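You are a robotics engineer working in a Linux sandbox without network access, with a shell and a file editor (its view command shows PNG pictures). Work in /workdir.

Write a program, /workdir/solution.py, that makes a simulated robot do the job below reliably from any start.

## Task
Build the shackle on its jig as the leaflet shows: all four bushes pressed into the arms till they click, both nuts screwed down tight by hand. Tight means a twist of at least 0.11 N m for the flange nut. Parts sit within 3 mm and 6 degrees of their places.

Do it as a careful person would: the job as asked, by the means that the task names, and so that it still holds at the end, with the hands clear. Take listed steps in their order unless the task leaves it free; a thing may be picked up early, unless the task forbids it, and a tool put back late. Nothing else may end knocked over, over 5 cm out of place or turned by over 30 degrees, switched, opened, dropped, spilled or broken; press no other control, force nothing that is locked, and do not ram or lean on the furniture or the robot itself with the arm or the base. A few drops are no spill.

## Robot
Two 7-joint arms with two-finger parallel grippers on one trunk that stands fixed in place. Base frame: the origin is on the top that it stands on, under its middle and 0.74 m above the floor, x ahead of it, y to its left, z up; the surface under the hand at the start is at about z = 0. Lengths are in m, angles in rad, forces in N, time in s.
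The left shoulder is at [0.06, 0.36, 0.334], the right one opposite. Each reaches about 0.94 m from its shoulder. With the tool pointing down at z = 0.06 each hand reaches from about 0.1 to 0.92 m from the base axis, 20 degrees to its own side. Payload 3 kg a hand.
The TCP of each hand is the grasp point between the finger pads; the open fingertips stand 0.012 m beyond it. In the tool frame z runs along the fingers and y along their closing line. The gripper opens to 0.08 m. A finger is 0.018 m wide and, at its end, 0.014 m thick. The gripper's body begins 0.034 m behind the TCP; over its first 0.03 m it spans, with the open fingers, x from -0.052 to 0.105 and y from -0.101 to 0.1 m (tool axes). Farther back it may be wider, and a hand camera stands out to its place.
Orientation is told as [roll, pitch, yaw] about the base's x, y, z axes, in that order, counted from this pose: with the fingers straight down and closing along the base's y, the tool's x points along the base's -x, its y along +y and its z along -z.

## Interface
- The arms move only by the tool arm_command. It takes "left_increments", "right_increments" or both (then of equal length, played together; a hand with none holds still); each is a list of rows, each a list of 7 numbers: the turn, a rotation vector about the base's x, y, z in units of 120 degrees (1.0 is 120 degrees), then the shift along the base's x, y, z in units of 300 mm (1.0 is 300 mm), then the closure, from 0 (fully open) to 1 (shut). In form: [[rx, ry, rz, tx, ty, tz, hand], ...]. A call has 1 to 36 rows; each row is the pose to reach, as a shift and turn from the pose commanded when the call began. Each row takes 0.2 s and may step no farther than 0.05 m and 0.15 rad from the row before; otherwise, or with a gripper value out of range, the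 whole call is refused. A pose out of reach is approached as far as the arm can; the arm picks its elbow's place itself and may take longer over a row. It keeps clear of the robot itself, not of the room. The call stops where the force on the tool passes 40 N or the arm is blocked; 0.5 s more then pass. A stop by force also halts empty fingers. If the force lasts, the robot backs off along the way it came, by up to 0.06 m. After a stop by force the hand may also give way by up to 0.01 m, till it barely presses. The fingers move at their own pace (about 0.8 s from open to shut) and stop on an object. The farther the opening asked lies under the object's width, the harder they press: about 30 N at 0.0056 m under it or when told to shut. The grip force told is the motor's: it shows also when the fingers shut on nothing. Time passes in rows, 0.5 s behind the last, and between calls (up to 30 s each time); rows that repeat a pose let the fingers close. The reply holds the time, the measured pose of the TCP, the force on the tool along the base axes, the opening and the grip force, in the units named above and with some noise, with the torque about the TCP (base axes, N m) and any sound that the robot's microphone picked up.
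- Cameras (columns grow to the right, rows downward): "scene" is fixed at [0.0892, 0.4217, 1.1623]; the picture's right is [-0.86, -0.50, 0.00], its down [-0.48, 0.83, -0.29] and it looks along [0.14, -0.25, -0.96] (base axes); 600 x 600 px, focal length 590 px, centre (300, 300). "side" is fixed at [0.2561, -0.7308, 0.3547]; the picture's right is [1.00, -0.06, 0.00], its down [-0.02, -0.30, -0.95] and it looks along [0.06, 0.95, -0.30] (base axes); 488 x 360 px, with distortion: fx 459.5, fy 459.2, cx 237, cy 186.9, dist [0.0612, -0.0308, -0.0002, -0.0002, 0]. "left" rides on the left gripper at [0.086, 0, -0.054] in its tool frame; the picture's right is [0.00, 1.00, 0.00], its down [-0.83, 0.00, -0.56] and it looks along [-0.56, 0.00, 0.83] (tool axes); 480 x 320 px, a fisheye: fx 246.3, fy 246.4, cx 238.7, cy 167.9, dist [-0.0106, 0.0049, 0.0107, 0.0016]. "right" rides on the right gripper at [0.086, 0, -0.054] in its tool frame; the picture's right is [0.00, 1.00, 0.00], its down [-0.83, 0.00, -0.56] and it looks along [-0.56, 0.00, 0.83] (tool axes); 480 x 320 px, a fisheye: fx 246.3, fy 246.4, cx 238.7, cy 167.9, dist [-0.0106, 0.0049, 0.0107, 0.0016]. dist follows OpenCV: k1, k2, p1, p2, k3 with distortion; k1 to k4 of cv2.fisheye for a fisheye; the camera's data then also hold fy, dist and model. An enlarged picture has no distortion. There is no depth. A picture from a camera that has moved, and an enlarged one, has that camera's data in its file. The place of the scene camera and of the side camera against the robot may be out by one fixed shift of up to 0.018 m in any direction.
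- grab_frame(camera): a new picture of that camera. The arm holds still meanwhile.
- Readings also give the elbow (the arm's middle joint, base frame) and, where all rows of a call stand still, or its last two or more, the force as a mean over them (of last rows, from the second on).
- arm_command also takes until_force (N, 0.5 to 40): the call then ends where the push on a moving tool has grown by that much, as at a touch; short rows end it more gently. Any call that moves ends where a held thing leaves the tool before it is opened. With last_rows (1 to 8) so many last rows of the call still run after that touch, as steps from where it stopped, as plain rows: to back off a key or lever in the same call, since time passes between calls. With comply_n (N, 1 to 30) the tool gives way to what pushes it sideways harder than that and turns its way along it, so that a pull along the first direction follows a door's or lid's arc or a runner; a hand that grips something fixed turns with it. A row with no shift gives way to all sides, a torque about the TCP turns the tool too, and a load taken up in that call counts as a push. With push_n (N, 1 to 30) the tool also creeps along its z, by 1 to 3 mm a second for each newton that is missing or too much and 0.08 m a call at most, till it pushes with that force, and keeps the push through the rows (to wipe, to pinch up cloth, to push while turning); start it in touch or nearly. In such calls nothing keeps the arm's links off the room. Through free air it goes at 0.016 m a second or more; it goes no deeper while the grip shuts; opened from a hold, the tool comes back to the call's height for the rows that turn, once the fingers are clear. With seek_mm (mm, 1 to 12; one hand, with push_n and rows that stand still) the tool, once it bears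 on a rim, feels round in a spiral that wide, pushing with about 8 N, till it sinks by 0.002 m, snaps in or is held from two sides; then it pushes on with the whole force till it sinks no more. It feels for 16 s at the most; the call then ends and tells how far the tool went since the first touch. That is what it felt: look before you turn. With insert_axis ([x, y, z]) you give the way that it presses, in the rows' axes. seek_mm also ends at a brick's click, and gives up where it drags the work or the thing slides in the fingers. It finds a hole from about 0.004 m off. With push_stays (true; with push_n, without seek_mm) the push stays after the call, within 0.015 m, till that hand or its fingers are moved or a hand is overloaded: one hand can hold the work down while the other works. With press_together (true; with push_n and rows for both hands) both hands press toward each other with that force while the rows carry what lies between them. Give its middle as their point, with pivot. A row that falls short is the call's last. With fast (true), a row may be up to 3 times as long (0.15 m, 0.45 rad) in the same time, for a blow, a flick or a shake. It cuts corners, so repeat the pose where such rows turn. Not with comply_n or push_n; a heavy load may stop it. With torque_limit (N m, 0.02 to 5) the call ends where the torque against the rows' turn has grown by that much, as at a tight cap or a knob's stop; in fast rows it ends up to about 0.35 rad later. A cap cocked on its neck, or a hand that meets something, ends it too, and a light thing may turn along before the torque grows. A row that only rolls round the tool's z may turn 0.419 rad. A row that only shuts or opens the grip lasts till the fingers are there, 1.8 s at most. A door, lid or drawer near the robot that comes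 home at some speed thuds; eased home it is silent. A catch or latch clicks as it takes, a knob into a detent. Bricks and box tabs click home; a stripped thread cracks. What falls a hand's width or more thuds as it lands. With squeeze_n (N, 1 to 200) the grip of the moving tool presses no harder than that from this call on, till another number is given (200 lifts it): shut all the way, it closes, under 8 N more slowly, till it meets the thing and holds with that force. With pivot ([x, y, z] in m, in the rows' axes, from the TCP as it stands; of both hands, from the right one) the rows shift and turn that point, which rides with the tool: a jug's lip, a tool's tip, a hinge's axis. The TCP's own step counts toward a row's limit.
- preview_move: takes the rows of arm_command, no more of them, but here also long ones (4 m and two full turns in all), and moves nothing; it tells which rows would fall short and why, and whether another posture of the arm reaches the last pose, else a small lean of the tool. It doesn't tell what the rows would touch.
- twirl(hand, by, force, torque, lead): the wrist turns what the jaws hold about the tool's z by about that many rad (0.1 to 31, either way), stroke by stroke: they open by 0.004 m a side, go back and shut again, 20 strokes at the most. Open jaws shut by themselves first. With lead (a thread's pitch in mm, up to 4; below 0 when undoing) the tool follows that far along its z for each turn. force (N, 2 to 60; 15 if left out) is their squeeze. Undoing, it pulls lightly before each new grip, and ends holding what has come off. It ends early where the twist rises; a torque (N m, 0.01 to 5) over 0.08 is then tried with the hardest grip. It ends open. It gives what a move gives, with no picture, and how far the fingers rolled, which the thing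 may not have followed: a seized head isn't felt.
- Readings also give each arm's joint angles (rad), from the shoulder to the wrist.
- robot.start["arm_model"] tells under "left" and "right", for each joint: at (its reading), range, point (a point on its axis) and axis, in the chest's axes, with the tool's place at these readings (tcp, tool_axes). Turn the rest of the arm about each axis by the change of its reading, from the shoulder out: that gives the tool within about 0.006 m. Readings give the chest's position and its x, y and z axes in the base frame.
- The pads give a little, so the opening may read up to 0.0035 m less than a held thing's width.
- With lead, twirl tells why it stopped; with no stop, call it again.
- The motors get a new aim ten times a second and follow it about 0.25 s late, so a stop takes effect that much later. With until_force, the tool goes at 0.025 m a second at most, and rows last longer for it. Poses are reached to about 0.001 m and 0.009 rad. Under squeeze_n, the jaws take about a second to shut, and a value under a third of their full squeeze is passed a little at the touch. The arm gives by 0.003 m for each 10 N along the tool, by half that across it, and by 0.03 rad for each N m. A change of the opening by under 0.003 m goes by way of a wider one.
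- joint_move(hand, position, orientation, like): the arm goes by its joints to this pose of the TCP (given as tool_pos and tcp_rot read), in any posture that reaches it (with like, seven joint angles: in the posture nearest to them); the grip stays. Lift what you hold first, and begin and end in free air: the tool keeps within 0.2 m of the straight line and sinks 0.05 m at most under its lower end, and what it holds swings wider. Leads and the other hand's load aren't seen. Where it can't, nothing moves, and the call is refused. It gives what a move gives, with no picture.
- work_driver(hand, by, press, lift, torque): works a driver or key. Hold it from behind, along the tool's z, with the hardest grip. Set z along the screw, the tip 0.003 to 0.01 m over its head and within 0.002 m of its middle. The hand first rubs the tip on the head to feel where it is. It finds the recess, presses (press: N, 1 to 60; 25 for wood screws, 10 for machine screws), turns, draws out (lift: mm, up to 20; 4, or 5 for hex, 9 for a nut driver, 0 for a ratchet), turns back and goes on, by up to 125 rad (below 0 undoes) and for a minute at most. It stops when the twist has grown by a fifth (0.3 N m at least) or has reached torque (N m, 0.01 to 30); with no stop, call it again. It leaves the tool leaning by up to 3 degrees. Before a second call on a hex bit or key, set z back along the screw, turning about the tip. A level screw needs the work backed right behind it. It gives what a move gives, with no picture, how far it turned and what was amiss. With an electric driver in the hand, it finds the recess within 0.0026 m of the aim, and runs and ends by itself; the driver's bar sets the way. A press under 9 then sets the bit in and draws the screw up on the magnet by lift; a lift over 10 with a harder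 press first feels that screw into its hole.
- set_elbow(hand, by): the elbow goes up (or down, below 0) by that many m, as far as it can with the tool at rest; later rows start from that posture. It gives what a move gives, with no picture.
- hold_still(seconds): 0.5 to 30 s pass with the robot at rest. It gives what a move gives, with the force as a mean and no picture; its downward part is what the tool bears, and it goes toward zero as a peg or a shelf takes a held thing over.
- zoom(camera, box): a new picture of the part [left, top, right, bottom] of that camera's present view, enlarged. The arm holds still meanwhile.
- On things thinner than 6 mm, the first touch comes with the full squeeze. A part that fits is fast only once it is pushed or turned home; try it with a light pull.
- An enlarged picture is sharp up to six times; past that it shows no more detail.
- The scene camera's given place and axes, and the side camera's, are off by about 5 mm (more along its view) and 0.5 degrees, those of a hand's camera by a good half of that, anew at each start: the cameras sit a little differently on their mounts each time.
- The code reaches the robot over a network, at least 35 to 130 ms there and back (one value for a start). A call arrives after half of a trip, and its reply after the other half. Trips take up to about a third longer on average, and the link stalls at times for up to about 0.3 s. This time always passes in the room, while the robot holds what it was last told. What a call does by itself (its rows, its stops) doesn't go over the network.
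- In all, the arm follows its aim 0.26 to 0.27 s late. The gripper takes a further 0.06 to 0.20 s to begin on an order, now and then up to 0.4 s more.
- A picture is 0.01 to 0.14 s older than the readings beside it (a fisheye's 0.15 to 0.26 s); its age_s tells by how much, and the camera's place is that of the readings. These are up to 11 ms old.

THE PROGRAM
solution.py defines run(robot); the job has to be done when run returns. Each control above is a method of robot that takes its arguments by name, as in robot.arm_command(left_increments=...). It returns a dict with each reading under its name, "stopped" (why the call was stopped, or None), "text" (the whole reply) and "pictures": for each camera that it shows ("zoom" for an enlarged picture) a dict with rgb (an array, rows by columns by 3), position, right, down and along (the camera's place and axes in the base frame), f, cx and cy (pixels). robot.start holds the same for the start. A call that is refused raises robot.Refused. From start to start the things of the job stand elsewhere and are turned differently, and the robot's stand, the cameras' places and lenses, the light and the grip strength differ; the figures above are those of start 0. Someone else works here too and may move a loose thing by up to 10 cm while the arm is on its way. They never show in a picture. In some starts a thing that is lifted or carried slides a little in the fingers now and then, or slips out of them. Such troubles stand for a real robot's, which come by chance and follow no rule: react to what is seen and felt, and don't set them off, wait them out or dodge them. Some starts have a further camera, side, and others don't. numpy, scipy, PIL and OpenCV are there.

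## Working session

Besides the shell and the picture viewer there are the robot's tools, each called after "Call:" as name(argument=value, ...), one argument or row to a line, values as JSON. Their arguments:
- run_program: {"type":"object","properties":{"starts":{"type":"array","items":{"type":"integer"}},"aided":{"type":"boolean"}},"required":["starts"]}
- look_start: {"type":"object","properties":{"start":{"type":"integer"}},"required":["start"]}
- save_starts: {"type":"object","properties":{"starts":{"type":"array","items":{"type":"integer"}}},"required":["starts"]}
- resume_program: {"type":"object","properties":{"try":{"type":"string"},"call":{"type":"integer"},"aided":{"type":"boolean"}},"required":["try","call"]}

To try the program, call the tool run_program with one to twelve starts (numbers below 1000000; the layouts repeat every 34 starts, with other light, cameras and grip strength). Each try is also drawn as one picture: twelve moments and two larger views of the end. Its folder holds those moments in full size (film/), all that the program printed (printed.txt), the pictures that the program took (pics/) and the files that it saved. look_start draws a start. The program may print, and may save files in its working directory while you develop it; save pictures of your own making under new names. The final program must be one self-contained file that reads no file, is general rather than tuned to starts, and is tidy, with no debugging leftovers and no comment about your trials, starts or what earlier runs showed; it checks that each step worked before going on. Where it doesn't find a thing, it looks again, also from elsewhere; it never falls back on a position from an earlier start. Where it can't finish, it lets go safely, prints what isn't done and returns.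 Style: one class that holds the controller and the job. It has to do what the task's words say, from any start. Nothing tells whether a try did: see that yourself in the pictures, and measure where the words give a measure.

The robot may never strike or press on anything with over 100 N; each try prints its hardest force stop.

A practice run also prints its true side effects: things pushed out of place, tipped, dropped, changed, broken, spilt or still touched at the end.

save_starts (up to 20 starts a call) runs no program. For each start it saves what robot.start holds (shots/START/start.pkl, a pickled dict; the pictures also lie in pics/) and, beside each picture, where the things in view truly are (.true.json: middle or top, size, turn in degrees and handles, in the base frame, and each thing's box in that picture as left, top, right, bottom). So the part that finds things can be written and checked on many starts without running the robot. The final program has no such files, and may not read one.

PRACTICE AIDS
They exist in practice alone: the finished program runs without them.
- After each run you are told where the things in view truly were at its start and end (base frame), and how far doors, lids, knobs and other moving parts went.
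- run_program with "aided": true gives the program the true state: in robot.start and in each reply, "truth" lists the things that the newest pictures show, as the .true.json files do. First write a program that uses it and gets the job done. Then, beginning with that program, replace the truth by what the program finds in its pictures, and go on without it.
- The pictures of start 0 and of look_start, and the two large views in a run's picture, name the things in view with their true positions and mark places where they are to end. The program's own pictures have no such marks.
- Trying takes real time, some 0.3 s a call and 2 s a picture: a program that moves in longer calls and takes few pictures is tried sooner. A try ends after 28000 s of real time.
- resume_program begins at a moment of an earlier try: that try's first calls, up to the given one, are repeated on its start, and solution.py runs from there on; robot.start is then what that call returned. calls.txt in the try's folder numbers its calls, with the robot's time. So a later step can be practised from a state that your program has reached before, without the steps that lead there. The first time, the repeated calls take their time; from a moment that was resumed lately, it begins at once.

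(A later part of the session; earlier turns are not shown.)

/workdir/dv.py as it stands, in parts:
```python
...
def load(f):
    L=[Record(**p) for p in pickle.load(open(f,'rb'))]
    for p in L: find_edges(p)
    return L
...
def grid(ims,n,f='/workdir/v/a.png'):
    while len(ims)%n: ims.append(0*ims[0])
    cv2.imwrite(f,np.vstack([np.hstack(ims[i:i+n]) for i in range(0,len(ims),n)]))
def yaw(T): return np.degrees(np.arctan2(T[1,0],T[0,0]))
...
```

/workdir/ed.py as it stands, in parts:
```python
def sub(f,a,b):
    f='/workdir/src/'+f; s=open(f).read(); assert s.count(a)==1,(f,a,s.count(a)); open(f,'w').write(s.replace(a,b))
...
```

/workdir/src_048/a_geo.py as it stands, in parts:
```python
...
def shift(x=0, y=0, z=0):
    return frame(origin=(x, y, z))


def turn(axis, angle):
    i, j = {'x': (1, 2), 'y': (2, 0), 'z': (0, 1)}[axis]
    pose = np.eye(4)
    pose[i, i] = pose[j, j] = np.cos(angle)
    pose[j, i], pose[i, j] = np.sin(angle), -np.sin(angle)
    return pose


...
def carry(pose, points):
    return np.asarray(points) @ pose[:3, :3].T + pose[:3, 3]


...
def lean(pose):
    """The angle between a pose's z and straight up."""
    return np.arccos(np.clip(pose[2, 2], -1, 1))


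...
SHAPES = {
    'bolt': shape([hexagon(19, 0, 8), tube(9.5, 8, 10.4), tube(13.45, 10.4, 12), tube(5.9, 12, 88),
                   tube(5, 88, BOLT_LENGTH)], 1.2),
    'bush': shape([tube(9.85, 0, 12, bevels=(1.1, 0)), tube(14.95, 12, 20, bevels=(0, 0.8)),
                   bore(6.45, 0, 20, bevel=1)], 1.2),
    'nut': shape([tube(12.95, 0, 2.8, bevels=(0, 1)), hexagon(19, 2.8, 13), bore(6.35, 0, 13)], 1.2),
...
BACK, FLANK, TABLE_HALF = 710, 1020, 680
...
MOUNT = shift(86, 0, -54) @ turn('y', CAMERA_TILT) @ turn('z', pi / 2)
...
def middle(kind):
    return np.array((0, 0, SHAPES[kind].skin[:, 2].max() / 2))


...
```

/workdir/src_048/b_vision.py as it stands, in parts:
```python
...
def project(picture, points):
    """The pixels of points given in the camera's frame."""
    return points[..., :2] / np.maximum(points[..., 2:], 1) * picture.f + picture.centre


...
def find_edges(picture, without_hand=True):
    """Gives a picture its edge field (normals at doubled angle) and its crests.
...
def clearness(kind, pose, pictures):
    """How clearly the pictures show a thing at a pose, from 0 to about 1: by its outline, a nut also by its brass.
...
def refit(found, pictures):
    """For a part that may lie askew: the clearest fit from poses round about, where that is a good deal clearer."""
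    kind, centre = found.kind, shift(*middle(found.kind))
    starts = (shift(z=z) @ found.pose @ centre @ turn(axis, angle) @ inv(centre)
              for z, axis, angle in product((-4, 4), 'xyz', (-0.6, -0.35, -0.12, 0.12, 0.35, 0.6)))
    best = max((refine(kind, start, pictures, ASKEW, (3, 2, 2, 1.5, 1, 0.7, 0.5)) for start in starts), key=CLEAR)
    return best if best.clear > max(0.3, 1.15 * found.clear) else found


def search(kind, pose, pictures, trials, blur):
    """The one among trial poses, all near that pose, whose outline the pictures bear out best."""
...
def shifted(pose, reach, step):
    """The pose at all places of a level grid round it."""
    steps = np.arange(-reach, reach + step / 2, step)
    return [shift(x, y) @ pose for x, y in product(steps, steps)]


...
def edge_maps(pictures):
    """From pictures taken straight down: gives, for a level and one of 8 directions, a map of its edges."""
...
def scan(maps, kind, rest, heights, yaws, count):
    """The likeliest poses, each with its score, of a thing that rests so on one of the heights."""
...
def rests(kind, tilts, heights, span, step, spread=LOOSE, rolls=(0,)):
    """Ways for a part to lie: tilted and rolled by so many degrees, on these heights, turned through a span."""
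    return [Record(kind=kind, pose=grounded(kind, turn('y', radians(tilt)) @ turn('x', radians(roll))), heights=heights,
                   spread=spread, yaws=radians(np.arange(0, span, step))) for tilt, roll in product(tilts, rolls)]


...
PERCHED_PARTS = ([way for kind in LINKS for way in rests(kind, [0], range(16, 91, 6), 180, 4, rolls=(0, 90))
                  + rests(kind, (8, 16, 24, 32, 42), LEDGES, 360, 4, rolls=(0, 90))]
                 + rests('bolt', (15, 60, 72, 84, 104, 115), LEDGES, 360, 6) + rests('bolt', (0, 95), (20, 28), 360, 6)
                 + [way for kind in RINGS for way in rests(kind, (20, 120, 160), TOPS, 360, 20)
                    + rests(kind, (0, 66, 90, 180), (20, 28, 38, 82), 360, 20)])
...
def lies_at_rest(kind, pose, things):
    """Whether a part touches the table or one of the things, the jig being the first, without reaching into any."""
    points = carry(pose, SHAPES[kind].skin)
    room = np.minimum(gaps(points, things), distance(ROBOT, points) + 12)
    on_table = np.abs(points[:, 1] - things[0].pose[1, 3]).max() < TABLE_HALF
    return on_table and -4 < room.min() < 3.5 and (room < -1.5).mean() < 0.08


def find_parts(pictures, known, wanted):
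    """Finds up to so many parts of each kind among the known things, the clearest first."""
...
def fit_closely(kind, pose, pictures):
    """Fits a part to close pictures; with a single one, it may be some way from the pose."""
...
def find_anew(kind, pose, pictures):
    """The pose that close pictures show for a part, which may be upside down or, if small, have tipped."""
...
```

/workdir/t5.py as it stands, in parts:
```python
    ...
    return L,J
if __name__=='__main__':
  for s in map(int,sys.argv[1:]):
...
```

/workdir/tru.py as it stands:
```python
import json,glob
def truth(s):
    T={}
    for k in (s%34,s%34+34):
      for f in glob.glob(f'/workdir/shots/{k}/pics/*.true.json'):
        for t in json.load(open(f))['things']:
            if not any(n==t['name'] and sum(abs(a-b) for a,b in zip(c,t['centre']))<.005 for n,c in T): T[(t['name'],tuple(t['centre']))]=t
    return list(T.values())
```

```bash
cd /workdir; cat src/e_job.py; tail -60 runs/050_start604/calls.txt | cut -c1-150; cat runs/050_start604/pics/$(ls runs/050_start604/pics | grep json | tail -1)
```

```text
    # ------------------------------------------------------------ planning

    def seating(self, hand, part, grip, seat):
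        """The best stance in which a part that is held so is let go on its seat."""
        if seat is None or part.kind == 'nut' and (grip.grasp[2, 2] > -0.99 or grip.width > 20):
            return None
        offers = [Record(seat=seat @ side, height=height, pose=shift(z=height) @ seat @ side @ grip.grasp,
                         opening=grip.width + SLACK, cost=height / 100)
                  for side, height in product(symmetries(part.kind), (9, 26) if part.kind == 'bush' else (0,))]
        return self.best_stance([hand], offers, self.obstacles(part), 50)

    def free_spots(self, hand, part):
        """Some places for a part, each with its cost: roomy, off the jig and in easy reach of both hands."""
        points = self.obstacles(part)[1]
        spots = np.array(list(product(range(200, 510, 30), range(-480, 490, 30))))
        room, elbow_room = (cKDTree(points[points[:, 2] > height, :2]).query(spots)[0] for height in (-9, 70))
        room -= np.abs(SHAPES[part.kind].skin - middle(part.kind)).max()
        own, other = (norm(spots - (60, 360 * SIDES[each]), axis=1) for each in (hand, OTHER[hand]))
        costs = (np.maximum(0, 50 - room) / 30 + 100 * (room < 10) + np.maximum(0, 130 - elbow_room) / 50
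                 + np.maximum(0, 330 - np.minimum(own, other)) / 50 + np.maximum(0, own - 600) / 50
                 + np.maximum(0, other - 600) / 200 + np.maximum(0, 170 - norm(spots - self.jig[:2, 3], axis=1)) / 20)
        found = []
        while len(found) < 6 and costs.min() < 100:
            found.append((costs.min(), shift(*spots[costs.argmin()])))
            costs[norm(spots - spots[costs.argmin()], axis=1) < 70] = 100
        return found

    def placing(self, hand, part, grip, rest, ways):
        """The best stance in which a part that is held so is let go on a free spot, in one of the ways, to rest so."""
        offers = [Record(seat=spot @ spin @ way, rest=spot @ spin @ rest, pose=spot @ spin @ way @ grip.grasp,
                         opening=grip.width + SLACK, cost=cost + 1.5 * i)
                  for (cost, spot), spin, (i, way) in product(self.free_spots(hand, part), spins(8), enumerate(ways))]
        return self.best_stance([hand], offers, self.obstacles(part), 50)

    def staging(self, hand, part, grip, seat=None):
        """The best stance in which a part that is held so is stood upright; a small one may tip there by itself."""
        ways = [side for side in symmetries(part.kind) if (side @ grip.grasp)[2, 2] < -0.5][:1]
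        if not ways:
            return None
        if part.kind in RINGS:
            axis = np.cross(grip.grasp[:3, 2], (0, 0, -1)) / max(0.7, norm(grip.grasp[:2, 2]))
            ways.append(grounded(part.kind, nudge(np.r_[0, 0, 0, 0.3 * axis])))
        return self.placing(hand, part, grip, ways[0], ways)

    def shifting(self, hand, part, grip, seat=None):
        """The best stance in which a part that is held so is laid down elsewhere just as it lay."""
        rest = grounded(part.kind, part.pose)
        return self.placing(hand, part, grip, rest, [rest])

    def meeting(self, giver, part, grip, seat=None):
        """Where, and with which grip, the other hand takes over a part that is held so and is to be seated."""
        if seat is None:
            return None
        grasp, obstacles = grip.grasp, self.obstacles(part)
        giving = carry(grasp, np.vstack([HAND_SKIN] + [skin(fingers(grip.width + slack), 5) for slack in (0, SLACK)]))
        choices = [each for each in grips(part.kind, np.eye(4)) if each.cost < (0.05 if part.kind in RINGS else 0.45)
                   and HOLDS[part.kind][each.family[0]].pose[2, 2] < -0.999]
        for each in choices:
            local = carry(inv(each.grasp), giving)
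            each.room = min(distance(HAND_BODY + fingers(each.width + slack), local + (0, 0, back)).min()
                            for slack, back in ((0, 0), (SLACK, 0), (SLACK, 15)))
        choices.sort(key=lambda each: each.cost - min(each.room, 8) / 10)
        for taking in [each for each in choices if each.room > 1.5][:3]:
            across = grasp[:3, 2] - taking.grasp[:3, 2]
            aside = np.cross(across, grasp[:3, 1] + 0.1 * grasp[:3, 0])
            axes = np.c_[np.cross(across, aside), across, aside]
            facing = frame(axes / norm(axes, axis=0), grasp[:3, 3])
            poses = [shift(*point) @ turn('z', pi * (giver == 'left')) @ turn('y', angle) @ inv(facing)
                     for point in ((450, 0, 200), (420, 0, 280), (480, 0, 360)) for angle in radians(range(0, 360, 30))]
            both = []
            for hand, held in ((giver, grip), (OTHER[giver], taking)):
                offers = [Record(index=i, pose=pose @ held.grasp, opening=OPEN, cost=pose[2, 3] / 300)
                          for i, pose in enumerate(poses)]
                both.append({stance.index: stance for stance in self.stances(hand, offers, obstacles, 80)})
            pairs = [(both[0][i], both[1][i]) for i in both[0] if i in both[1]]
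            if pairs:
                return Record(stances=min(pairs, key=lambda pair: sum(map(COST, pair))), grip=taking, cost=0)
        return None

    def plan_pick(self, part, seat, known):
        """The best stance for picking a part up so that it can be seated, else staged, handed over or shifted."""
        obstacles, ways = self.obstacles(part), grips(part.kind, part.pose)
        poses = part.pose @ np.array([grip.grasp for grip in ways])

        def picks(hand):
            here = self.pose(hand)
            moves = (norm(poses[:, :3, 3] - 70 * poses[:, :3, 2] - here[:3, 3], axis=1)
                     + 70 * norm(poses[:, :3, :3] - here[:3, :3], axis=(1, 2)))
            offers = [Record(grip=grip, pose=pose, opening=grip.width + SLACK, cost=grip.cost + min(1, move / 200))
                      for grip, pose, move in zip(ways, poses, moves) if pose[2, 2] < -0.45]
            return self.stances(hand, offers, obstacles, tight=True)

        sequels = (self.seating, self.staging, self.meeting, self.shifting)
        for sequel, stream in zip(sequels, tee(merge(*map(picks, SIDES), key=COST), len(sequels))):
            tries, best, least = set(), None, np.inf
            for pick in stream:
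                key = sequel.__name__, pick.hand, pick.grip.family
                tries.add(key)
                if pick.cost > least - 1.3 or len(tries) > 30:
                    break
                if key not in known:
                    known[key] = sequel(pick.hand, part, pick.grip, seat)
                if known[key] and pick.cost + known[key].cost < least:
                    best, least = pick, pick.cost + known[key].cost
            if best:
                return best
        return None

    # ------------------------------------------------------------ handling

    def feel(self, hand, goal, force, pace=1.2):
        """Goes slowly to a pose or to a touch; tells whether it got there untouched."""
        return self.glide(hand, [goal], pace=pace, until_force=force)

    def take(self, hand, part, grip, goal):
        """Goes gently to a pose and shuts the fingers, which centre the part; tells whether they have it."""
        for left in (2, 1, 0):
            free = self.feel(hand, goal, 6, 5)
            along, _, deep = miss = (inv(goal) @ self.pose(hand))[:3, 3]
            if free and (norm(miss) < 1.3 or not left):
                break
            if norm(miss) > 6 or not left:
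                return False
            self.glide(hand, [goal @ shift(z=-8)], pace=8)
            self.reckon_anew(hand)
        self.set_opening(hand, 0)
        if not -4 < self.width(hand) - grip.width < 1.5:
            self.set_opening(hand, max(grip.width, self.width(hand)) + SLACK)
            return False
        part.grasp, part.width, self.held[hand] = grip.grasp @ shift(along, 0, deep), grip.width, part
        return True

    def let_go(self, hand, back=50):
        self.held[hand] = None
        self.set_opening(hand, self.width(hand) + SLACK + 1)
        self.glide(hand, [self.aim[hand] @ shift(z=-back)], pace=12)

    def confirm(self, hand, part, pictures):
        if not self.inspect(hand, part, pictures):
            self.unsure = True
            raise RuntimeError(f'the {part.kind} is not where it was')

    def grab(self, part, seat):
        """Grips a part after looks from nearer and nearer; gives the hand that has it, None if none can get at it."""
        pictures, known = [], {}
        for _ in range(12):
            pick = self.plan_pick(part, seat, known)
            if not pick:
                break
            hand, goal = pick.hand, pick.pose @ shift(z=-40 if pictures else -100)
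            self.opening[hand] = pick.opening
            if len(pictures) < 2 or apart(self.pose(hand), goal) > 12:
                if self.arrive(hand, goal, pick) and len(pictures) < 5:
                    self.confirm(hand, part, pictures)
            elif not self.allows(hand, [goal, pick.pose]):
                self.barred.append(pick)
            else:
                self.glide(hand, [goal], pace=15, rest=1)
                if self.take(hand, part, pick.grip, pick.pose):
                    return hand
                self.unsure, self.barred = True, self.barred + [pick]
                self.glide(hand, [goal], pace=12)
                raise RuntimeError(f'the fingers did not get the {part.kind}')
        return None

    def hand_over(self, giver, meeting):
        """Passes the held part to the other hand, which takes it by its upper end."""
        taker, part = OTHER[giver], self.held[giver]
        giving, grip = meeting.stances[0], meeting.grip
        self.opening[taker] = grip.width + SLACK
        for stance in meeting.stances:
            self.travel(stance.hand, stance.pose @ shift(z=-80), stance)
        self.settle(giver, giving.pose)
        self.check_grip(giver)
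        goal = self.pose(giver) @ inv(part.grasp) @ grip.grasp
        self.settle(taker, goal @ shift(z=-25))
        if not self.take(taker, part, grip, goal):
            self.barred.append(giving)
            self.glide(taker, [goal @ shift(z=-80)])
            raise RuntimeError(f'the {part.kind} did not pass from hand to hand')
        self.let_go(giver, 100)
        self.glide(taker, [self.aim[taker] @ shift(z=-60)])

    def put_down(self, hand):
        """Sets the held part down: upright on a free spot if this hand can, else as it lay, there or where it was."""
        part = self.held[hand]
        stance = (self.staging(hand, part, part) or self.shifting(hand, part, part)
                  or Record(hand=hand, seat=part.pose, rest=part.pose, pose=part.pose @ part.grasp))
        self.travel(hand, shift(z=14) @ stance.pose, stance)
        self.check_grip(hand)
        if self.feel(hand, shift(z=8) @ stance.seat @ part.grasp, 4, 4):
            self.feel(hand, shift(z=-6) @ stance.seat @ part.grasp, 3)
        part.pose = stance.rest
        self.let_go(hand)

    def hover(self, stance):
        """Takes the held part over its seat and looks how it is held; gives the stance that suits that."""
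        hand, part = stance.hand, self.held[stance.hand]
        for _ in range(2):
            self.travel(hand, shift(z=entry(part.kind, stance.seat) + 28 - stance.height) @ stance.pose, stance)
            self.check_grip(hand, True)
            if apart(stance.pose, shift(z=stance.height) @ stance.seat @ part.grasp) < 8:
                return stance
            stance = self.seating(hand, part, part, stance.seat)
            if not stance:
                raise RuntimeError(f'the {part.kind} has shifted in the fingers')
        self.travel(hand, shift(z=entry(part.kind, stance.seat) + 28 - stance.height) @ stance.pose, stance)
        return stance

    def put_on(self, stance):
        """Lowers the held part into its socket or over the bolts, with pecks round about where it catches."""
        hand, seat, part = stance.hand, stance.seat, self.held[stance.hand]
        top, obstacles = entry(part.kind, seat), self.obstacles()

        def over(height, x=0, y=0, angle=0):
            goal = shift(x, y, height) @ seat @ turn('z', angle) @ part.grasp
            askew = (goal - self.pose(hand))[:3, :3] @ inv(part.grasp)[:3, 3]
            return shift(*askew * (part.kind == 'bolt' and norm(askew) < 1.5)) @ goal

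        pecks = [twist for twist in TWISTS if part.kind == 'bolt'
                 and hand_room(over(0, *twist), part.width + SLACK, *obstacles) > -2] + PECKS
        blocked, entered = not self.feel(hand, over(top + 3), 7, 5), top - 2.5
        if part.kind == 'nut' and not blocked:
            self.glide(hand, [over(top + 3, 4)], pace=3)
            self.feel(hand, over(top - 4, 4), 4, 1)
            entered = self.height(hand, seat) - 1.4
            self.glide(hand, [over(top + 2, 4)], pace=3)
        while pecks and not blocked:
            x, y, angle = pecks.pop(0)
            self.glide(hand, [over(top + 2, x, y, angle)], pace=3)
            free = self.feel(hand, over(top - 7, x, y, angle), 7, 1)
            blocked = self.height(hand, seat) > top + 4
            if self.height(hand, seat) > entered:
                continue
            free = (free and self.feel(hand, over(min(top - 7, stance.height + 4), angle=angle), 7, 5)
                    and self.feel(hand, over(stance.height if part.kind == 'bush' else -12, angle=angle), 4))
            low, high = {'bolt': (-2.5, 2.5), 'nut': (5, top)}.get(part.kind, (-6, 6))
            if part.kind == 'bush' or not free and low < self.height(hand, seat) < high:
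                return
        self.unsure, self.barred = True, self.barred + [stance]
        self.glide(hand, [over(top + 28)], pace=12)
        raise RuntimeError(f'the {part.kind} does not go on')

    def height(self, hand, seat):
        """How far the held part is over its seat."""
        return (self.pose(hand) @ inv(self.held[hand].grasp))[2, 3] - seat[2, 3]

    def retake(self, stance, part):
        """Grips a part anew that has slipped out over its seat, if it has fallen into place."""
        hand, grip = stance.hand, Record(grasp=inv(stance.seat) @ stance.pose, width=part.width)
        self.set_opening(hand, stance.opening)
        self.unsure = not self.take(hand, part, grip, shift(z=10 * (part.kind == 'nut')) @ stance.pose)
        self.glide(hand, [shift(z=entry(part.kind, stance.seat) + 28) @ stance.pose], pace=8)

    # ------------------------------------------------------------ the job

    def holder(self):
        return next((hand for hand in SIDES if self.held[hand]), None)

    def bring(self, parts, seat=None):
        """Gets the first of the parts that can be had into the hand that can best go on with it; gives that hand."""
        hand = self.holder()
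        if hand and not among(self.held[hand], parts):
            self.put_down(hand)
        if not self.holder():
            hand = next(filter(None, (self.grab(part, seat) for part in parts)), None)
            if not hand:
                return None
            self.glide(hand, [shift(z=14) @ self.aim[hand]], pace=7)
        part = self.held[hand]
        if not (self.seating(hand, part, part, seat) or self.staging(hand, part, part)):
            meeting = self.meeting(hand, part, part, seat)
            if meeting:
                self.hand_over(hand, meeting)
        return self.holder()

    def in_the_way(self, part):
        """Whether a part lies where the shackle and the fingers need room."""
        x, y, z = carry(inv(self.jig) @ part.pose, SHAPES[part.kind].skin).T
        return ((np.hypot(np.maximum(0, np.abs(x) - HALF_SPAN), y) < 34) & (z > 17)).any()

    def prods(self, point, obstacles, shorts, count):
        """So many of the best stances with a fingertip at a point, or that far short of it."""
        offers = [offer for short, (opening, roll, pitches) in product(shorts, PRODS)
                  for offer in touches(shift(*point), opening, pitches, 24 * len(shorts), roll, short)]
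        stances = merge(*(self.stances(hand, offers, obstacles, 60, True) for hand in SIDES), key=COST)
        return list(islice(stances, count))

    def plan_slide(self, part, seat):
        """A stance with a fingertip on a part or behind it, and a clear way to where the part can best be gripped."""
        things, points = obstacles = self.obstacles(part)
        body, tall = carry(part.pose, SHAPES[part.kind].skin), cKDTree(points[points[:, 2] > 40, :2])
        top, centre = body[body[:, 2] > body[:, 2].max() - 1.5].mean(0), carry(part.pose, middle(part.kind))
        rolls, steps = part.kind not in LINKS and abs(part.pose[2, 2]) < 0.6, np.linspace(0, 1, 9)

        def can_follow(stance, stroke):
            return (all(hand_room(shift(*step * stroke) @ stance.pose, stance.opening, *obstacles) > -1.5
                        for step in steps) and self.postures(stance.hand, [shift(*stroke) @ stance.pose])[1][0] < 3)

        from_above, plans = self.prods(top, obstacles, (0, 7), 30), []
        for heading in (spin[:3, 0] for spin in spins(24)):
            run_up = 20 - ((body - centre) @ heading).min()
            from_behind = self.prods(centre - run_up * heading, self.obstacles(), (0,), 4)
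            for length, pushed in product((25, 45, 70, 100), (False, True)):
                way, stroke = length * heading, (length + 5 * pushed) * heading
                room = [gaps(body + (0, 0, 4) + step * way, things).min() for step in steps]
                stance = min(room) > min(room[0], 3) - 0.7 and next(
                    (each for each in (from_behind if pushed else from_above) if can_follow(each, stroke)), None)
                if stance:
                    beside = gaps((body + way) * (1, 1, 0) + (0, 0, 20), things).min()
                    cost = length / 3 + 100 * (pushed != rolls) - 3 * beside - min(150, tall.query((top + way)[:2])[0])
                    plans.append(Record(stance=stance, pushed=pushed, way=way, stroke=shift(*stroke), cost=cost))
        plans, start, known = sorted(plans, key=COST)[:10], part.pose, {}
        for plan in plans:
            part.pose = shift(*plan.way) @ start
            pick, part.pose = self.plan_pick(part, seat, known), start
            plan.cost += 30 * (pick.cost if pick else 20)
        return min(plans, key=COST, default=None)

    def slide(self, part, seat):
        """Draws or pushes a part that no hand can grip out into the open with a fingertip."""
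        for _ in range(5):
            plan = self.plan_slide(part, seat)
            if not plan:
                break
            hand, over = plan.stance.hand, shift(z=10) @ plan.stance.pose
            self.opening[hand] = plan.stance.opening
            if self.arrive(hand, over @ shift(z=-50), plan.stance, [plan.stroke @ plan.stance.pose]):
                self.confirm(hand, part, [])
                self.glide(hand, [over], pace=15)
                if plan.pushed and self.feel(hand, plan.stance.pose, 3, 3):
                    self.feel(hand, plan.stroke @ plan.stance.pose, 8, 2)
                elif not plan.pushed and not self.feel(hand, shift(z=-19) @ over, 2):
                    self.glide(hand, [plan.stroke @ self.aim[hand]], pace=1.5, push_n=3.5)
                lifted = shift(z=max(10, (over - self.pose(hand))[2, 3])) @ self.pose(hand)
                self.glide(hand, [lifted, over, over @ shift(z=-50)], pace=12)
                self.find_loose_parts(self.photograph_table())
                return
        self.unsure, self.barred = True, []
        raise RuntimeError(f'no hand can get at the {part.kind}')

    def fetch(self, kind, seat):
        """Clears the jig and gets a part of a kind into a hand that can seat it; gives that hand's stance."""
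        for _ in range(8):
            loose = [thing for thing in self.things if self.loose(thing)]
            parts = sorted((part for part in loose if part.kind == kind), key=lambda part: (
                not among(part, self.held.values()), part.clear < SEEN, not self.in_the_way(part),
                round(3 * lean(part.pose))))
            parts = parts[:1] if parts and self.in_the_way(parts[0]) else parts
            strays = [part for part in loose if self.in_the_way(part) and not among(part, parts[:1])]
            if not parts + strays:
                self.unsure = True
                raise RuntimeError(f'no loose {kind} is to be seen')
            hand = self.bring(strays) if strays else self.bring(parts, seat)
            if not hand:
                self.slide((strays or parts)[0], None if strays else seat)
                continue
            stance = not strays and self.seating(hand, self.held[hand], self.held[hand], seat)
            if stance:
                return stance
            self.put_down(hand)
        self.barred = []
        raise RuntimeError(f'the {kind} cannot be brought to the jig')

    def add(self, kind, seat):
        """Puts a part in its place and gives that part; a nut is screwed down too."""
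        stance = self.fetch(kind, seat)
        hand, part = stance.hand, self.held[stance.hand]
        try:
            stance = self.hover(stance)
            self.put_on(stance)
        except RuntimeError:
            if self.held[hand] or norm((self.pose(hand) @ inv(part.grasp) - seat)[:2, 3]) > 5:
                raise
            if kind != 'bush':
                self.retake(stance, part)
                raise
            self.unsure = False
        self.heard = ''
        if kind == 'nut':
            self.tighten(hand, seat)
        aside = (self.pose(hand) @ inv(part.grasp) - stance.seat)[:2, 3]
        part.pose = shift(*aside * (kind == 'arm')) @ stance.seat
        self.let_go(hand)
        if kind == 'bolt' and not self.stands(hand, part):
            self.unsure = True
            raise RuntimeError('the bolt has not stayed in its socket')
        return part

    def stands(self, hand, bolt):
        """Whether a look from where the hand is, or one from higher up, shows a bolt upright in its socket."""
        for up in (0, 60):
            self.glide(hand, [shift(z=up) @ self.aim[hand]])
            seen = Record(kind='bolt', pose=bolt.pose)
            if self.inspect(hand, seen, []) and norm((seen.pose - bolt.pose)[:3, 3]) < 4:
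                return True
        return False

    def centre_arm(self):
        """Shifts the newest arm so that its eyes are round about the bolts."""
        arm = [part for part in self.built.values() if part.kind == 'arm'][-1]
        seat = self.jig @ shift(z=min(arm.pose[2, 3], (arm.pose @ shift(z=14))[2, 3]))
        hand = self.grab(arm, seat)
        if hand:
            seat = min((seat @ side for side in symmetries('arm')), key=lambda pose: apart(pose, arm.pose))
            for way in (1.5, -1.5, 0):
                self.feel(hand, shift(z=0.5) @ seat @ shift(way) @ arm.grasp, 8)
            self.let_go(hand)
            arm.pose = seat

    def press(self, bush, seat):
        """Presses the newest bush home with two fingertips astride its bolt."""
        offers = touches(seat @ shift(z=20), 15, (0, 48), 12)
        stance = self.best_stance(SIDES, offers, self.obstacles(bush), 50)
        if not stance:
            self.barred = []
            raise RuntimeError('no hand can get at the bush to press it')
        hand, self.opening[stance.hand] = stance.hand, 15
        self.travel(hand, shift(z=90) @ stance.pose, stance)
        self.feel(hand, shift(z=16) @ stance.pose, 5, 5)
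        self.feel(hand, shift(z=-6) @ stance.pose, 8)
        height = (self.pose(hand) - stance.pose)[2, 3]
        for force in (25, 36) if -4.5 < height < 6 else ():
            if 'snap' not in self.heard:
                self.feel(hand, shift(z=-16) @ stance.pose, force)
        self.glide(hand, [shift(z=90) @ stance.pose])
        if 'snap' in self.heard:
            return
        if height <= -4.5:
            self.built.popitem()
            self.unsure = True
            raise RuntimeError('the bush is not on its bolt')
        self.centre_arm()
        raise RuntimeError('the bush has not clicked home')

    def twirl(self, hand, angle):
        """Screws the held nut on or back; gives why that stopped, if it did, and how far the fingers have rolled."""
        self.call('twirl', hand=hand, by=angle, force=15, torque=TIGHT, lead=PITCH * np.sign(angle).item())
        self.reckon_anew(hand)
        return self.now['stopped'] or '', np.copysign(self.now['fingers rolled'], angle)

    def tighten(self, hand, seat):
        """Screws the held nut down till it bears on its bush and is tight; one that binds higher up is turned back."""
        start, turned = self.height(hand, seat), 0
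        for _ in range(8):
            height = min(self.height(hand, seat), max(0, start - turned * PITCH / (2 * pi)) + 1)
            self.held[hand].grasp = shift(z=NUT_GRIP) @ DOWN
            self.set_opening(hand, max(self.width(hand), 19 + SLACK))
            self.feel(hand, frame(self.aim[hand][:3, :3], carry(seat, (0, 0, height + NUT_GRIP))), 4)
            reason, rolled = self.twirl(hand, 25)
            turned += rolled
            if 'nothing' in reason:
                break
            if 'torque asked for' in reason:
                if turned > THREAD or self.height(hand, seat) < 3:
                    return
                turned += self.twirl(hand, -6)[1]
        self.let_go(hand)
        self.unsure = True
        raise RuntimeError('the nut has not come tight')

    def build_in(self, last):
        """Does what is left of the leaflet's steps up to that one."""
        for number, (kind, x, z) in enumerate(STEPS[:last + 1]):
            seat = self.jig @ shift(x, 0, z)
            if number not in self.built:
                self.built[number] = self.add(kind, seat)
            if number == last and kind == 'bush':
                self.press(self.built[number], seat)

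    def survey(self):
        for hand in SIDES:
            x, _, z = self.pose(hand)[:3, 3]
            self.glide(hand, [shift(min(0, 560 - x), 0, max(0, 380 - z)) @ self.pose(hand)])
        pictures = self.photograph_table()
        if len(pictures) < 16:
            raise RuntimeError('too little of the table has been seen')
        self.find_fixtures(pictures)
        self.calibrate(pictures, self.photograph_jig())
        self.find_loose_parts(pictures)

    def insist(self, step, *arguments):
        """Repeats a step till it works, with a new look at the table where things may have moved."""
        self.barred = []
        for left in reversed(range(10)):
            try:
                if self.unsure:
                    if self.holder():
                        self.put_down(self.holder())
                    self.find_loose_parts(self.photograph_table())
                return step(*arguments)
            except RuntimeError as trouble:
                if not left:
                    raise
                print(f'Trying again: {trouble}.')

    def withdraw(self):
        """Sets down what is still held and takes both hands away."""
        for hand in sorted(SIDES, key=lambda hand: not self.held[hand]):
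            for step in [self.put_down] * bool(self.held[hand]) + [self.park]:
                try:
                    step(hand)
                except RuntimeError as trouble:
                    print(f'While withdrawing: {trouble}.')

    def build(self):
        try:
            self.insist(self.survey)
            for number in range(len(STEPS)):
                self.insist(self.build_in, number)
            print('The shackle is built.')
        except RuntimeError as trouble:
            missing = (kind for number, (kind, _, _) in enumerate(STEPS) if number not in self.built)
            print(f'Given up, as {trouble}. Not built in:', ', '.join(missing))
        self.withdraw()


def run(robot):
    ShackleBuilder(robot).build()
510 819.8 s arm_command
511 820.9 s hold_still
512 821.0 s zoom
513 822.1 s preview_move
514 828.0 s arm_command
515 831.2 s arm_command
516 831.5 s preview_move
517 837.1 s arm_command
518 838.3 s hold_still
519 838.5 s zoom
520 838.6 s zoom
521 838.8 s zoom
522 839.0 s zoom
523 839.2 s preview_move
524 842.1 s arm_command
525 843.2 s hold_still
526 843.3 s zoom
527 843.5 s zoom
528 843.7 s zoom
529 843.9 s zoom
530 844.2 s preview_move
531 846.6 s arm_command
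532 847.8 s hold_still
533 847.9 s zoom
534 848.1 s zoom
535 848.2 s zoom
536 848.4 s zoom
537 848.7 s preview_move
538 853.6 s arm_command
539 854.0 s preview_move
540 859.6 s arm_command
541 860.8 s hold_still
542 860.9 s zoom
543 861.1 s zoom
544 861.3 s zoom
545 861.5 s zoom
546 861.8 s preview_move
547 864.4 s arm_command
548 865.5 s hold_still
549 865.7 s zoom
550 865.9 s zoom
551 866.0 s zoom
552 866.2 s zoom
553 866.5 s preview_move
554 869.0 s arm_command
555 870.1 s hold_still
556 870.2 s zoom
557 870.4 s zoom
558 870.6 s zoom
559 870.7 s zoom
560 900.8 s preview_move
561 904.7 s arm_command
562 905.0 s preview_move
563 911.3 s arm_command
564 912.4 s hold_still
565 912.6 s zoom
566 914.1 s preview_move
567 920.2 s arm_command
568 920.5 s preview_move
569 922.4 s arm_command
{"position": [0.1975, 0.0273, 0.1901], "right": [0.3464, 0.938, 0.0108], "down": [0.7969, -0.3002, 0.5243], "along": [0.495, -0.173, -0.8514], "f": 428.4, "cx": 237.8, "cy": 331.9, "age_s": 0.211}
```

```bash
cd /workdir; cat > cl.py <<'E'
from dv import *
import json
for run,tp in (('050_start530',(459,528,11)),('050_start604',(260,0,22))):
    fs=sorted(glob.glob(f'runs/{run}/pics/*_zoom.json'),key=lambda f:int(os.path.basename(f).split('_')[0]))
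    ims=[]
    for f in fs:
        j=json.load(open(f))
        pos=np.array(j['position'])*1000
        if j['f']>650 and pos[2]<300 and abs(j['along'][2])<2:
            n=int(os.path.basename(f).split('_')[0])
            al=np.array(j['along']); 
            ims.append((n,f,pos,j['f']))
    ims=ims[-12:]
    out=[]
    for n,f,pos,ff in ims:
        print(run,n,pos,ff)
        im=cv2.imread(f.replace('.json','.png')); im=cv2.resize(im,(320,320)); cv2.putText(im,str(n),(5,20),0,0.7,(0,0,255),2); out.append(im)
    grid(out,4,f'v/{run}.png')
E
python cl.py
```

```text
050_start530 206 [326.6  49.1  70.4] 865.6
050_start530 216 [375.2 342.8 122.8] 865.6
050_start530 275 [402.7 496.5 141.2] 703.5
050_start530 292 [309.6  -1.  193.2] 1074.4
050_start530 294 [309.7  -1.  193.2] 1074.4
050_start530 328 [299.9  -6.  203.1] 676.5
050_start530 345 [ 279.6 -464.2  210.5] 1468.2
050_start530 349 [ 252.9 -449.7  156.9] 1035.4
050_start530 360 [ 277.8 -193.7  241. ] 907.8
050_start530 378 [151.2 234.6 188.3] 1444.9
050_start530 383 [151.8 236.7 127.9] 1038.9
050_start530 394 [215.  -46.  209.1] 907.8
050_start604 66 [ 301.8 -130.   263.1] 882.4
050_start604 67 [ 301.8 -130.   263.1] 1142.9
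050_start604 72 [177.4 -41.9 197.1] 806.0
050_start604 73 [177.4 -41.9 197.1] 737.6
050_start604 78 [275.8  29.1 221.6] 822.0
050_start604 89 [ 359.7 -119.5  264.2] 878.1
050_start604 90 [ 359.7 -119.5  264.2] 1154.5
050_start604 95 [470.8  37.5 263.6] 1071.8
050_start604 96 [470.8  37.5 263.6] 1117.8
050_start604 101 [301.9  82.2 197.6] 835.5
050_start604 107 [177.3 -42.1 197.1] 806.0
050_start604 108 [177.3 -42.1 197.1] 735.3
```

```bash
cd /workdir; cat > cl.py <<'E'
from dv import *
import json
def loadp(f):
    j=json.load(open(f)); T=np.eye(4); T[:3,0]=j['right'];T[:3,1]=j['down'];T[:3,2]=j['along'];T[:3,3]=np.array(j['position'])*1000
    return Record(rgb=cv2.imread(f.replace('.json','.png'))[:,:,::-1].copy(),f=j['f'],centre=np.array((j['cx'],j['cy']))-.5,camera=T,tool=T@inv(MOUNT),width=30)
if __name__=='__main__':
  out=[]
  for run,tp in (('050_start530',(459,528,11)),('050_start604',(260,0,22))):
    ns=sorted(int(os.path.basename(f).split('_')[0]) for f in glob.glob(f'runs/{run}/pics/*_zoom.json'))
    single=[n for n in ns if n-1 not in ns and n+1 not in ns][-10:]
    print(run,single)
    for n in single:
        p=loadp(f'runs/{run}/pics/{n:03d}_zoom.json'); print(n,p.camera[:3,3],p.f)
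        im=p.rgb[:,:,::-1].copy(); u,v=project(p,carry(inv(p.camera),np.array(tp,float))); cv2.circle(im,(int(u),int(v)),5,(0,0,255),2)
        im=cv2.resize(im,(320,320)); cv2.putText(im,str(n),(5,20),0,0.7,(0,0,255),2); out.append(im)
  grid(out,5)
E
python cl.py
```

```text
050_start530 [418, 470, 525, 583, 637, 692, 745, 798, 855, 910]
418 [499.4 384.3 112.4] 320.6
470 [423.4 476.8 168.2] 418.1
525 [448.7 492.7 170.3] 418.1
583 [569.2 581.7 181.7] 468.3
637 [438.2 477.3 171. ] 420.2
692 [448.6 493.9 171.6] 421.1
745 [441.  464.3 171.2] 416.1
798 [441.9 487.  171.7] 421.6
855 [443.  488.6 171.7] 423.4
910 [567.2 584.1 181.9] 469.3
050_start604 [183, 188, 236, 289, 346, 399, 453, 506, 556, 611]
183 [360.2 -44.5 176.8] 472.7
188 [379.7 148.9 460.9] 491.0
236 [200.7  35.2 188.8] 432.4
289 [336.3  -9.8 195. ] 480.1
346 [355.9 -33.5 182.7] 475.9
399 [340.2 -11.  193. ] 471.0
453 [359.4 -32.5 181.4] 475.9
506 [197.5  28.  190. ] 430.2
556 [338.6 -11.7 192.8] 478.4
611 [197.5  27.3 190.1] 428.4
```

View /workdir/v/a.png

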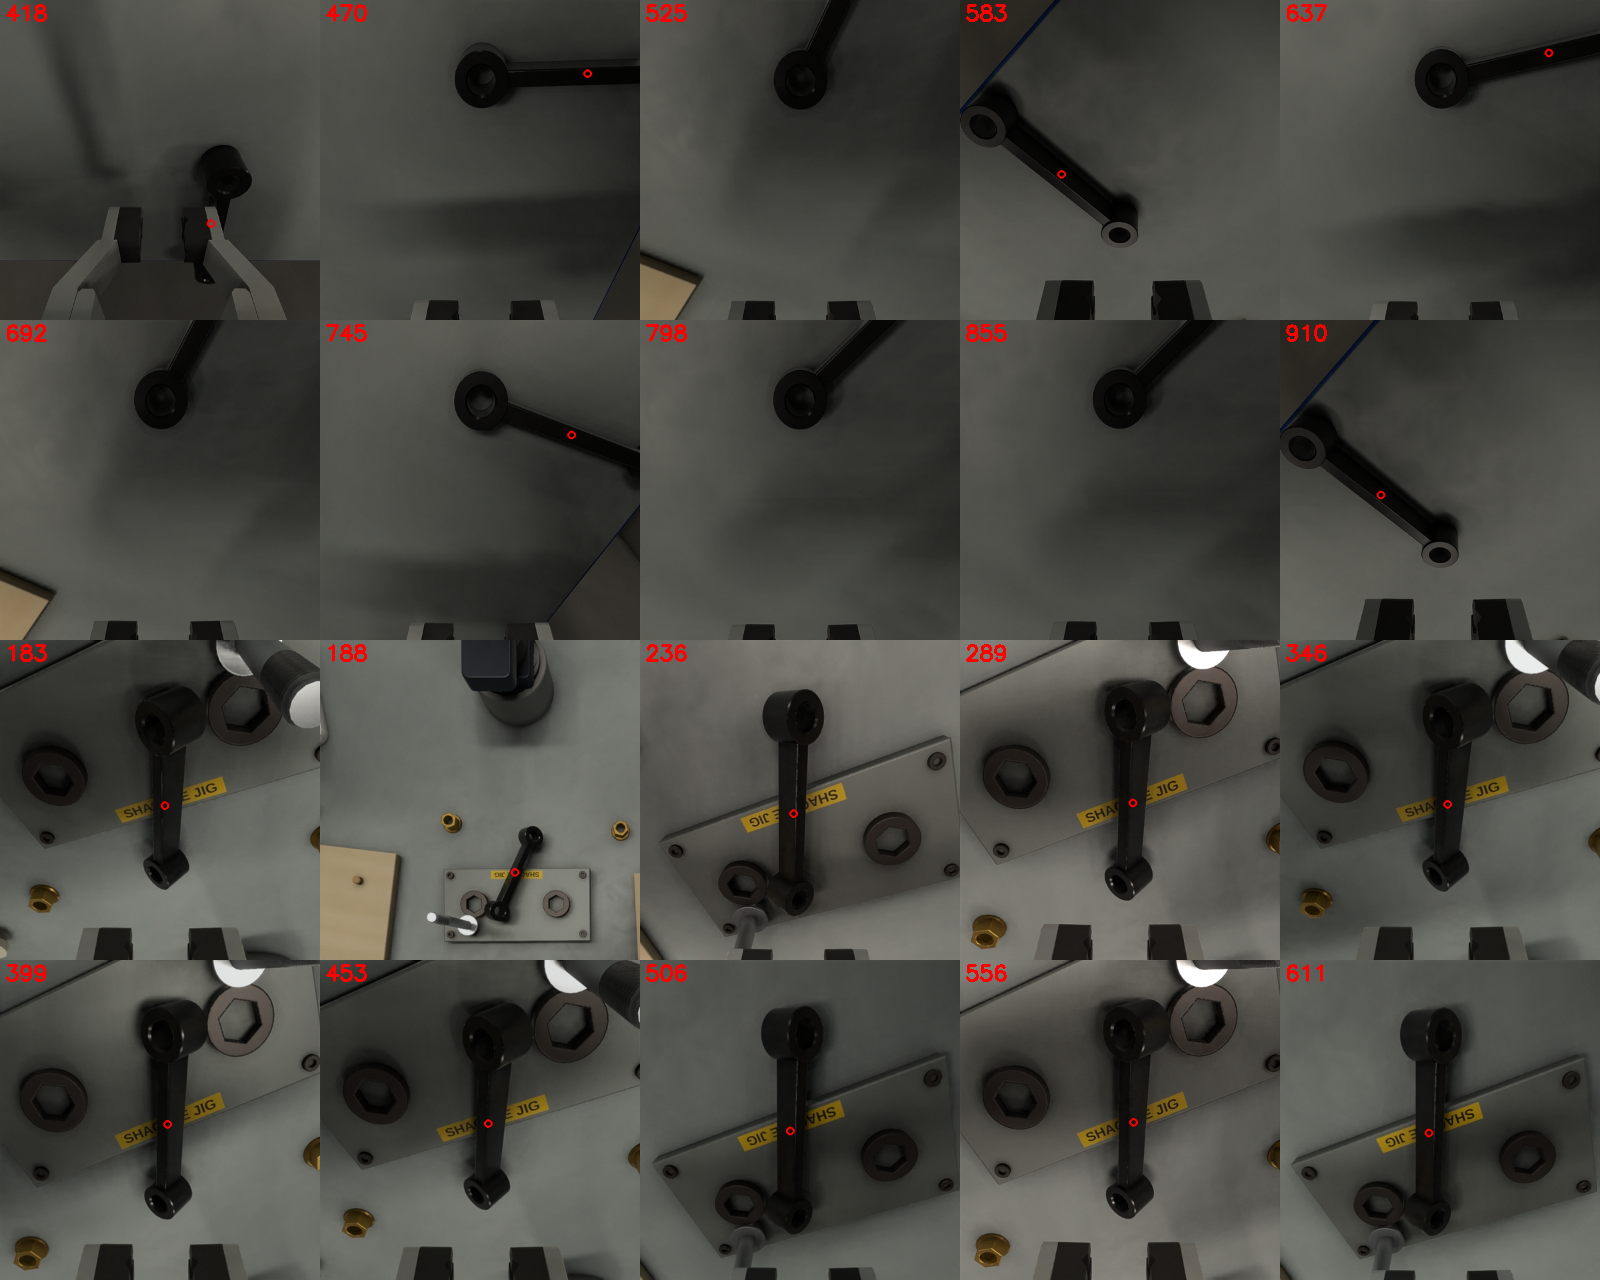

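```bash
cd /workdir; grep -n "TABLE_HALF" src/*.py; cat > t9.py <<'E'
from cl import *
from multiprocessing import Pool
def job(n):
    p=loadp(f'runs/050_start604/pics/{n:03d}_zoom.json'); find_edges(p)
    c=shift(*middle('spacer')); out=[]
    for roll in range(0,180,15):
        pose=shift(260,0,22)@turn('z',radians(158))@turn('y',0.1)@turn('x',radians(roll))@inv(c)
        b=fit_closely('spacer',pose,[p]); out.append(round(b.clear,2))
    res=[]
    for roll in (0,90):
        pose=shift(260,0,22)@turn('z',radians(158))@turn('y',0.1)@turn('x',radians(roll))@inv(c)
        q=find_anew('spacer',pose,[p]); res.append(round(clearness('spacer',q,[p]),2))
    return n,np.array(out),res
with Pool(4) as P:
    for r in P.map(job,(183,236,289,346,399,506)): print(r)
E
time OMP_NUM_THREADS=1 python t9.py; python - <<'E'
import json,glob
for f in glob.glob('/workdir/shots/20/pics/*scene.true.json')[:1]:
    d=json.load(open(f)); print(str(d)[:900])
E
```

```text
src/a_geo.py:197:BACK, FLANK, TABLE_HALF = 710, 1020, 680
src/b_vision.py:437:    on_table = np.abs(points[:, 1] - things[0].pose[1, 3]).max() < TABLE_HALF
(183, array([0.09, 0.13, 0.26, 0.37, 0.21, 0.13, 0.1 , 0.12, 0.1 , 0.16, 0.12, 0.1 ]), [np.float64(0.09), np.float64(0.36)])
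(236, array([0.2 , 0.15, 0.2 , 0.41, 0.2 , 0.15, 0.04, 0.11, 0.13, 0.17, 0.18, 0.17]), [np.float64(0.2), np.float64(0.04)])
(289, array([0.07, 0.16, 0.32, 0.39, 0.18, 0.13, 0.1 , 0.08, 0.13, 0.13, 0.12, 0.08]), [np.float64(0.07), np.float64(0.1)])
(346, array([0.12, 0.14, 0.29, 0.38, 0.21, 0.12, 0.08, 0.09, 0.15, 0.14, 0.14, 0.08]), [np.float64(0.12), np.float64(0.36)])
(399, array([0.13, 0.14, 0.28, 0.41, 0.16, 0.15, 0.01, 0.09, 0.14, 0.15, 0.13, 0.13]), [np.float64(0.13), np.float64(0.01)])
(506, array([0.1 , 0.16, 0.2 , 0.38, 0.16, 0.15, 0.08, 0.11, 0.16, 0.17, 0.19, 0.15]), [np.float64(0.38), np.float64(0.08)])
{'time_s': 0.0, 'things': [{'name': 'shackle arm', 'centre': [0.417, 0.185, 0.027], 'size': [0.146, 0.034, 0.014], 'yaw': -92.0, 'tilt': 0, 'foot_top_z': [0.02, 0.034], 'box': [216, 281, 255, 292]}, {'name': 'shackle arm', 'centre': [0.404, -0.357, 0.027], 'size': [0.146, 0.034, 0.014], 'yaw': -91.0, 'tilt': 0, 'foot_top_z': [0.02, 0.034], 'box': [356, 273, 394, 284]}, {'name': 'shackle bolt', 'centre': [0.393, 0.357, 0.01], 'size': [0.027, 0.027, 0.092], 'yaw': -10.0, 'tilt': 96, 'foot_top_z': [-0.013, 0.034], 'box': [179, 293, 204, 301]}, {'name': 'shackle bolt', 'centre': [0.167, 0.107, 0.046], 'size': [0.027, 0.027, 0.092], 'yaw': 164.0, 'tilt': 0, 'foot_top_z': [0.0, 0.092], 'box': [252, 341, 262, 354]}, {'name': 'twin spacer', 'centre': [0.344, -0.068, 0.021], 'size': [0.136, 0.025, 0.022], 'yaw': -138.0, 'tilt': 3, 'foot_top_z': [0.007, 0.036], 'box': [289, 286, 318, 312]}, {'name
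real	0m9.522s
user	0m16.142s
sys	0m0.355s
```

```bash
cd /workdir; python - <<'E'
from ed import *
sub('b_vision.py',"""    starts = (shift(z=z) @ found.pose @ centre @ turn(axis, angle) @ inv(centre)
              for z, axis, angle in product((-4, 4), 'xyz', (-0.6, -0.35, -0.12, 0.12, 0.35, 0.6)))
    best = max(""","""    starts = [shift(z=z) @ found.pose @ centre @ turn(axis, angle) @ inv(centre)
              for z, axis, angle in product((-4, 4), 'xyz', (-0.6, -0.35, -0.12, 0.12, 0.35, 0.6))]
    if kind == 'spacer':
        rolled = (found.pose @ centre @ turn('x', roll) @ inv(centre) for roll in radians(range(15, 180, 15)))
        starts += [search(kind, pose, pictures, shifted(pose, 7, 1), 0.6) for pose in rolled]
    best = max(""")
sub('b_vision.py',"""                 + rests('bolt', (15, 60, 72, 84, 104, 115)""","""                 + rests('spacer', [7], [0], 360, 4, rolls=(45, 135))
                 + rests('bolt', (15, 60, 72, 84, 104, 115)""")
sub('b_vision.py',"np.abs(points[:, 1] - things[0].pose[1, 3]).max() < TABLE_HALF","abs(points[:, 1].mean() - things[0].pose[1, 3]) < TABLE_HALF")
sub('a_geo.py',"710, 1020, 680","710, 1020, 666")
E
cat src/[a-e]_*.py > solution.py; python lint.py solution.py
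cat > t9.py <<'E'
from cl import *
from multiprocessing import Pool
def job(n):
    p=loadp(f'runs/050_start604/pics/{n:03d}_zoom.json'); find_edges(p)
    c=shift(*middle('spacer')); res=[]
    for roll,d in ((0,(2,3,3)),(90,(-3,-2,-2))):
        pose=shift(*d)@shift(260,0,22)@turn('z',radians(157))@turn('y',0.13)@turn('x',radians(roll))@inv(c)
        q=find_anew('spacer',pose,[p]); res.append((round(float(clearness('spacer',q,[p])),2),carry(q,middle('spacer')).round(),round(np.degrees(lean(q)))))
    return n,res
with Pool(4) as P:
    for r in P.map(job,(236,289,399,506)): print(r)
import json
for f in glob.glob('/workdir/shots/20/pics/*scene.true.json')[:1]:
    for t in json.load(open(f))['things']:
        if 'jig' in t['name']:
            print(t); jig=Record(kind='jig',pose=shift(t['centre'][0]*1000,t['centre'][1]*1000))
            q=shift(459,528,11)@turn('z',radians(-88))@shift(*-middle('spacer')); print(np.abs(carry(q,SHAPES['spacer'].skin)[:,1]-jig.pose[1,3]).max(), lies_at_rest('spacer',q,[jig]))
print(len(PERCHED_PARTS))
E
time OMP_NUM_THREADS=1 python t9.py; ls runs/050_start530; grep -rh -i "jig" runs/050_start530/*.txt | head -3
```

```text
unused globals {'run'}
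never called run
never called __init__
unused in staging {'seat'}
unused in shifting {'seat'}
long [] lines 1865
(236, [(0.41, array([261.,  -2.,  22.]), 44), (0.41, array([261.,  -2.,  22.]), 137)])
(289, [(0.39, array([259.,   1.,  22.]), 43), (0.39, array([258.,   1.,  22.]), 137)])
(399, [(0.42, array([259.,  -1.,  25.]), 43), (0.4, array([258.,  -1.,  22.]), 140)])
(506, [(0.41, array([261.,  -0.,  25.]), 43), (0.41, array([261.,  -0.,  24.]), 138)])
48
calls.txt
film
film.png
pics
printed.txt
solution.py
real	0m7.170s
user	0m12.490s
sys	0m0.236s
```

```bash
cd /workdir; cat > t10.py <<'E'
from cl import *
import dv
run='050_start530'
ns=sorted(int(os.path.basename(f).split('_')[0]) for f in glob.glob(f'runs/{run}/pics/*_zoom.json'))
P=[find_edges(loadp(f'runs/{run}/pics/{n:03d}_zoom.json')) for n in ns if 855<n<910]
print(len(P))
maps=edge_maps(P)
jig=Record(kind='jig',pose=scan(maps,'jig',np.eye(4),[0],radians(range(0,180,3)),1)[0][1]); print(jig.pose[:3,3])
q=shift(459,528,11)@turn('z',radians(-88))@shift(*-middle('spacer')); print('farthest',np.abs(carry(q,SHAPES['spacer'].skin)[:,1]-jig.pose[1,3]).max(),flush=True)
for r in find_parts(P,[jig],{'spacer':1}): print(carry(r.pose,middle('spacer')),yaw(r.pose),r.clear)
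E
time timeout 45 python t10.py
```

```text
24
[ 302. -104.    0.]
farthest 699.6705154999078
[460.17 527.92  12.83] 92.28452394058009 0.5427879542406607
real	0m7.768s
user	0m7.571s
sys	0m0.427s
```

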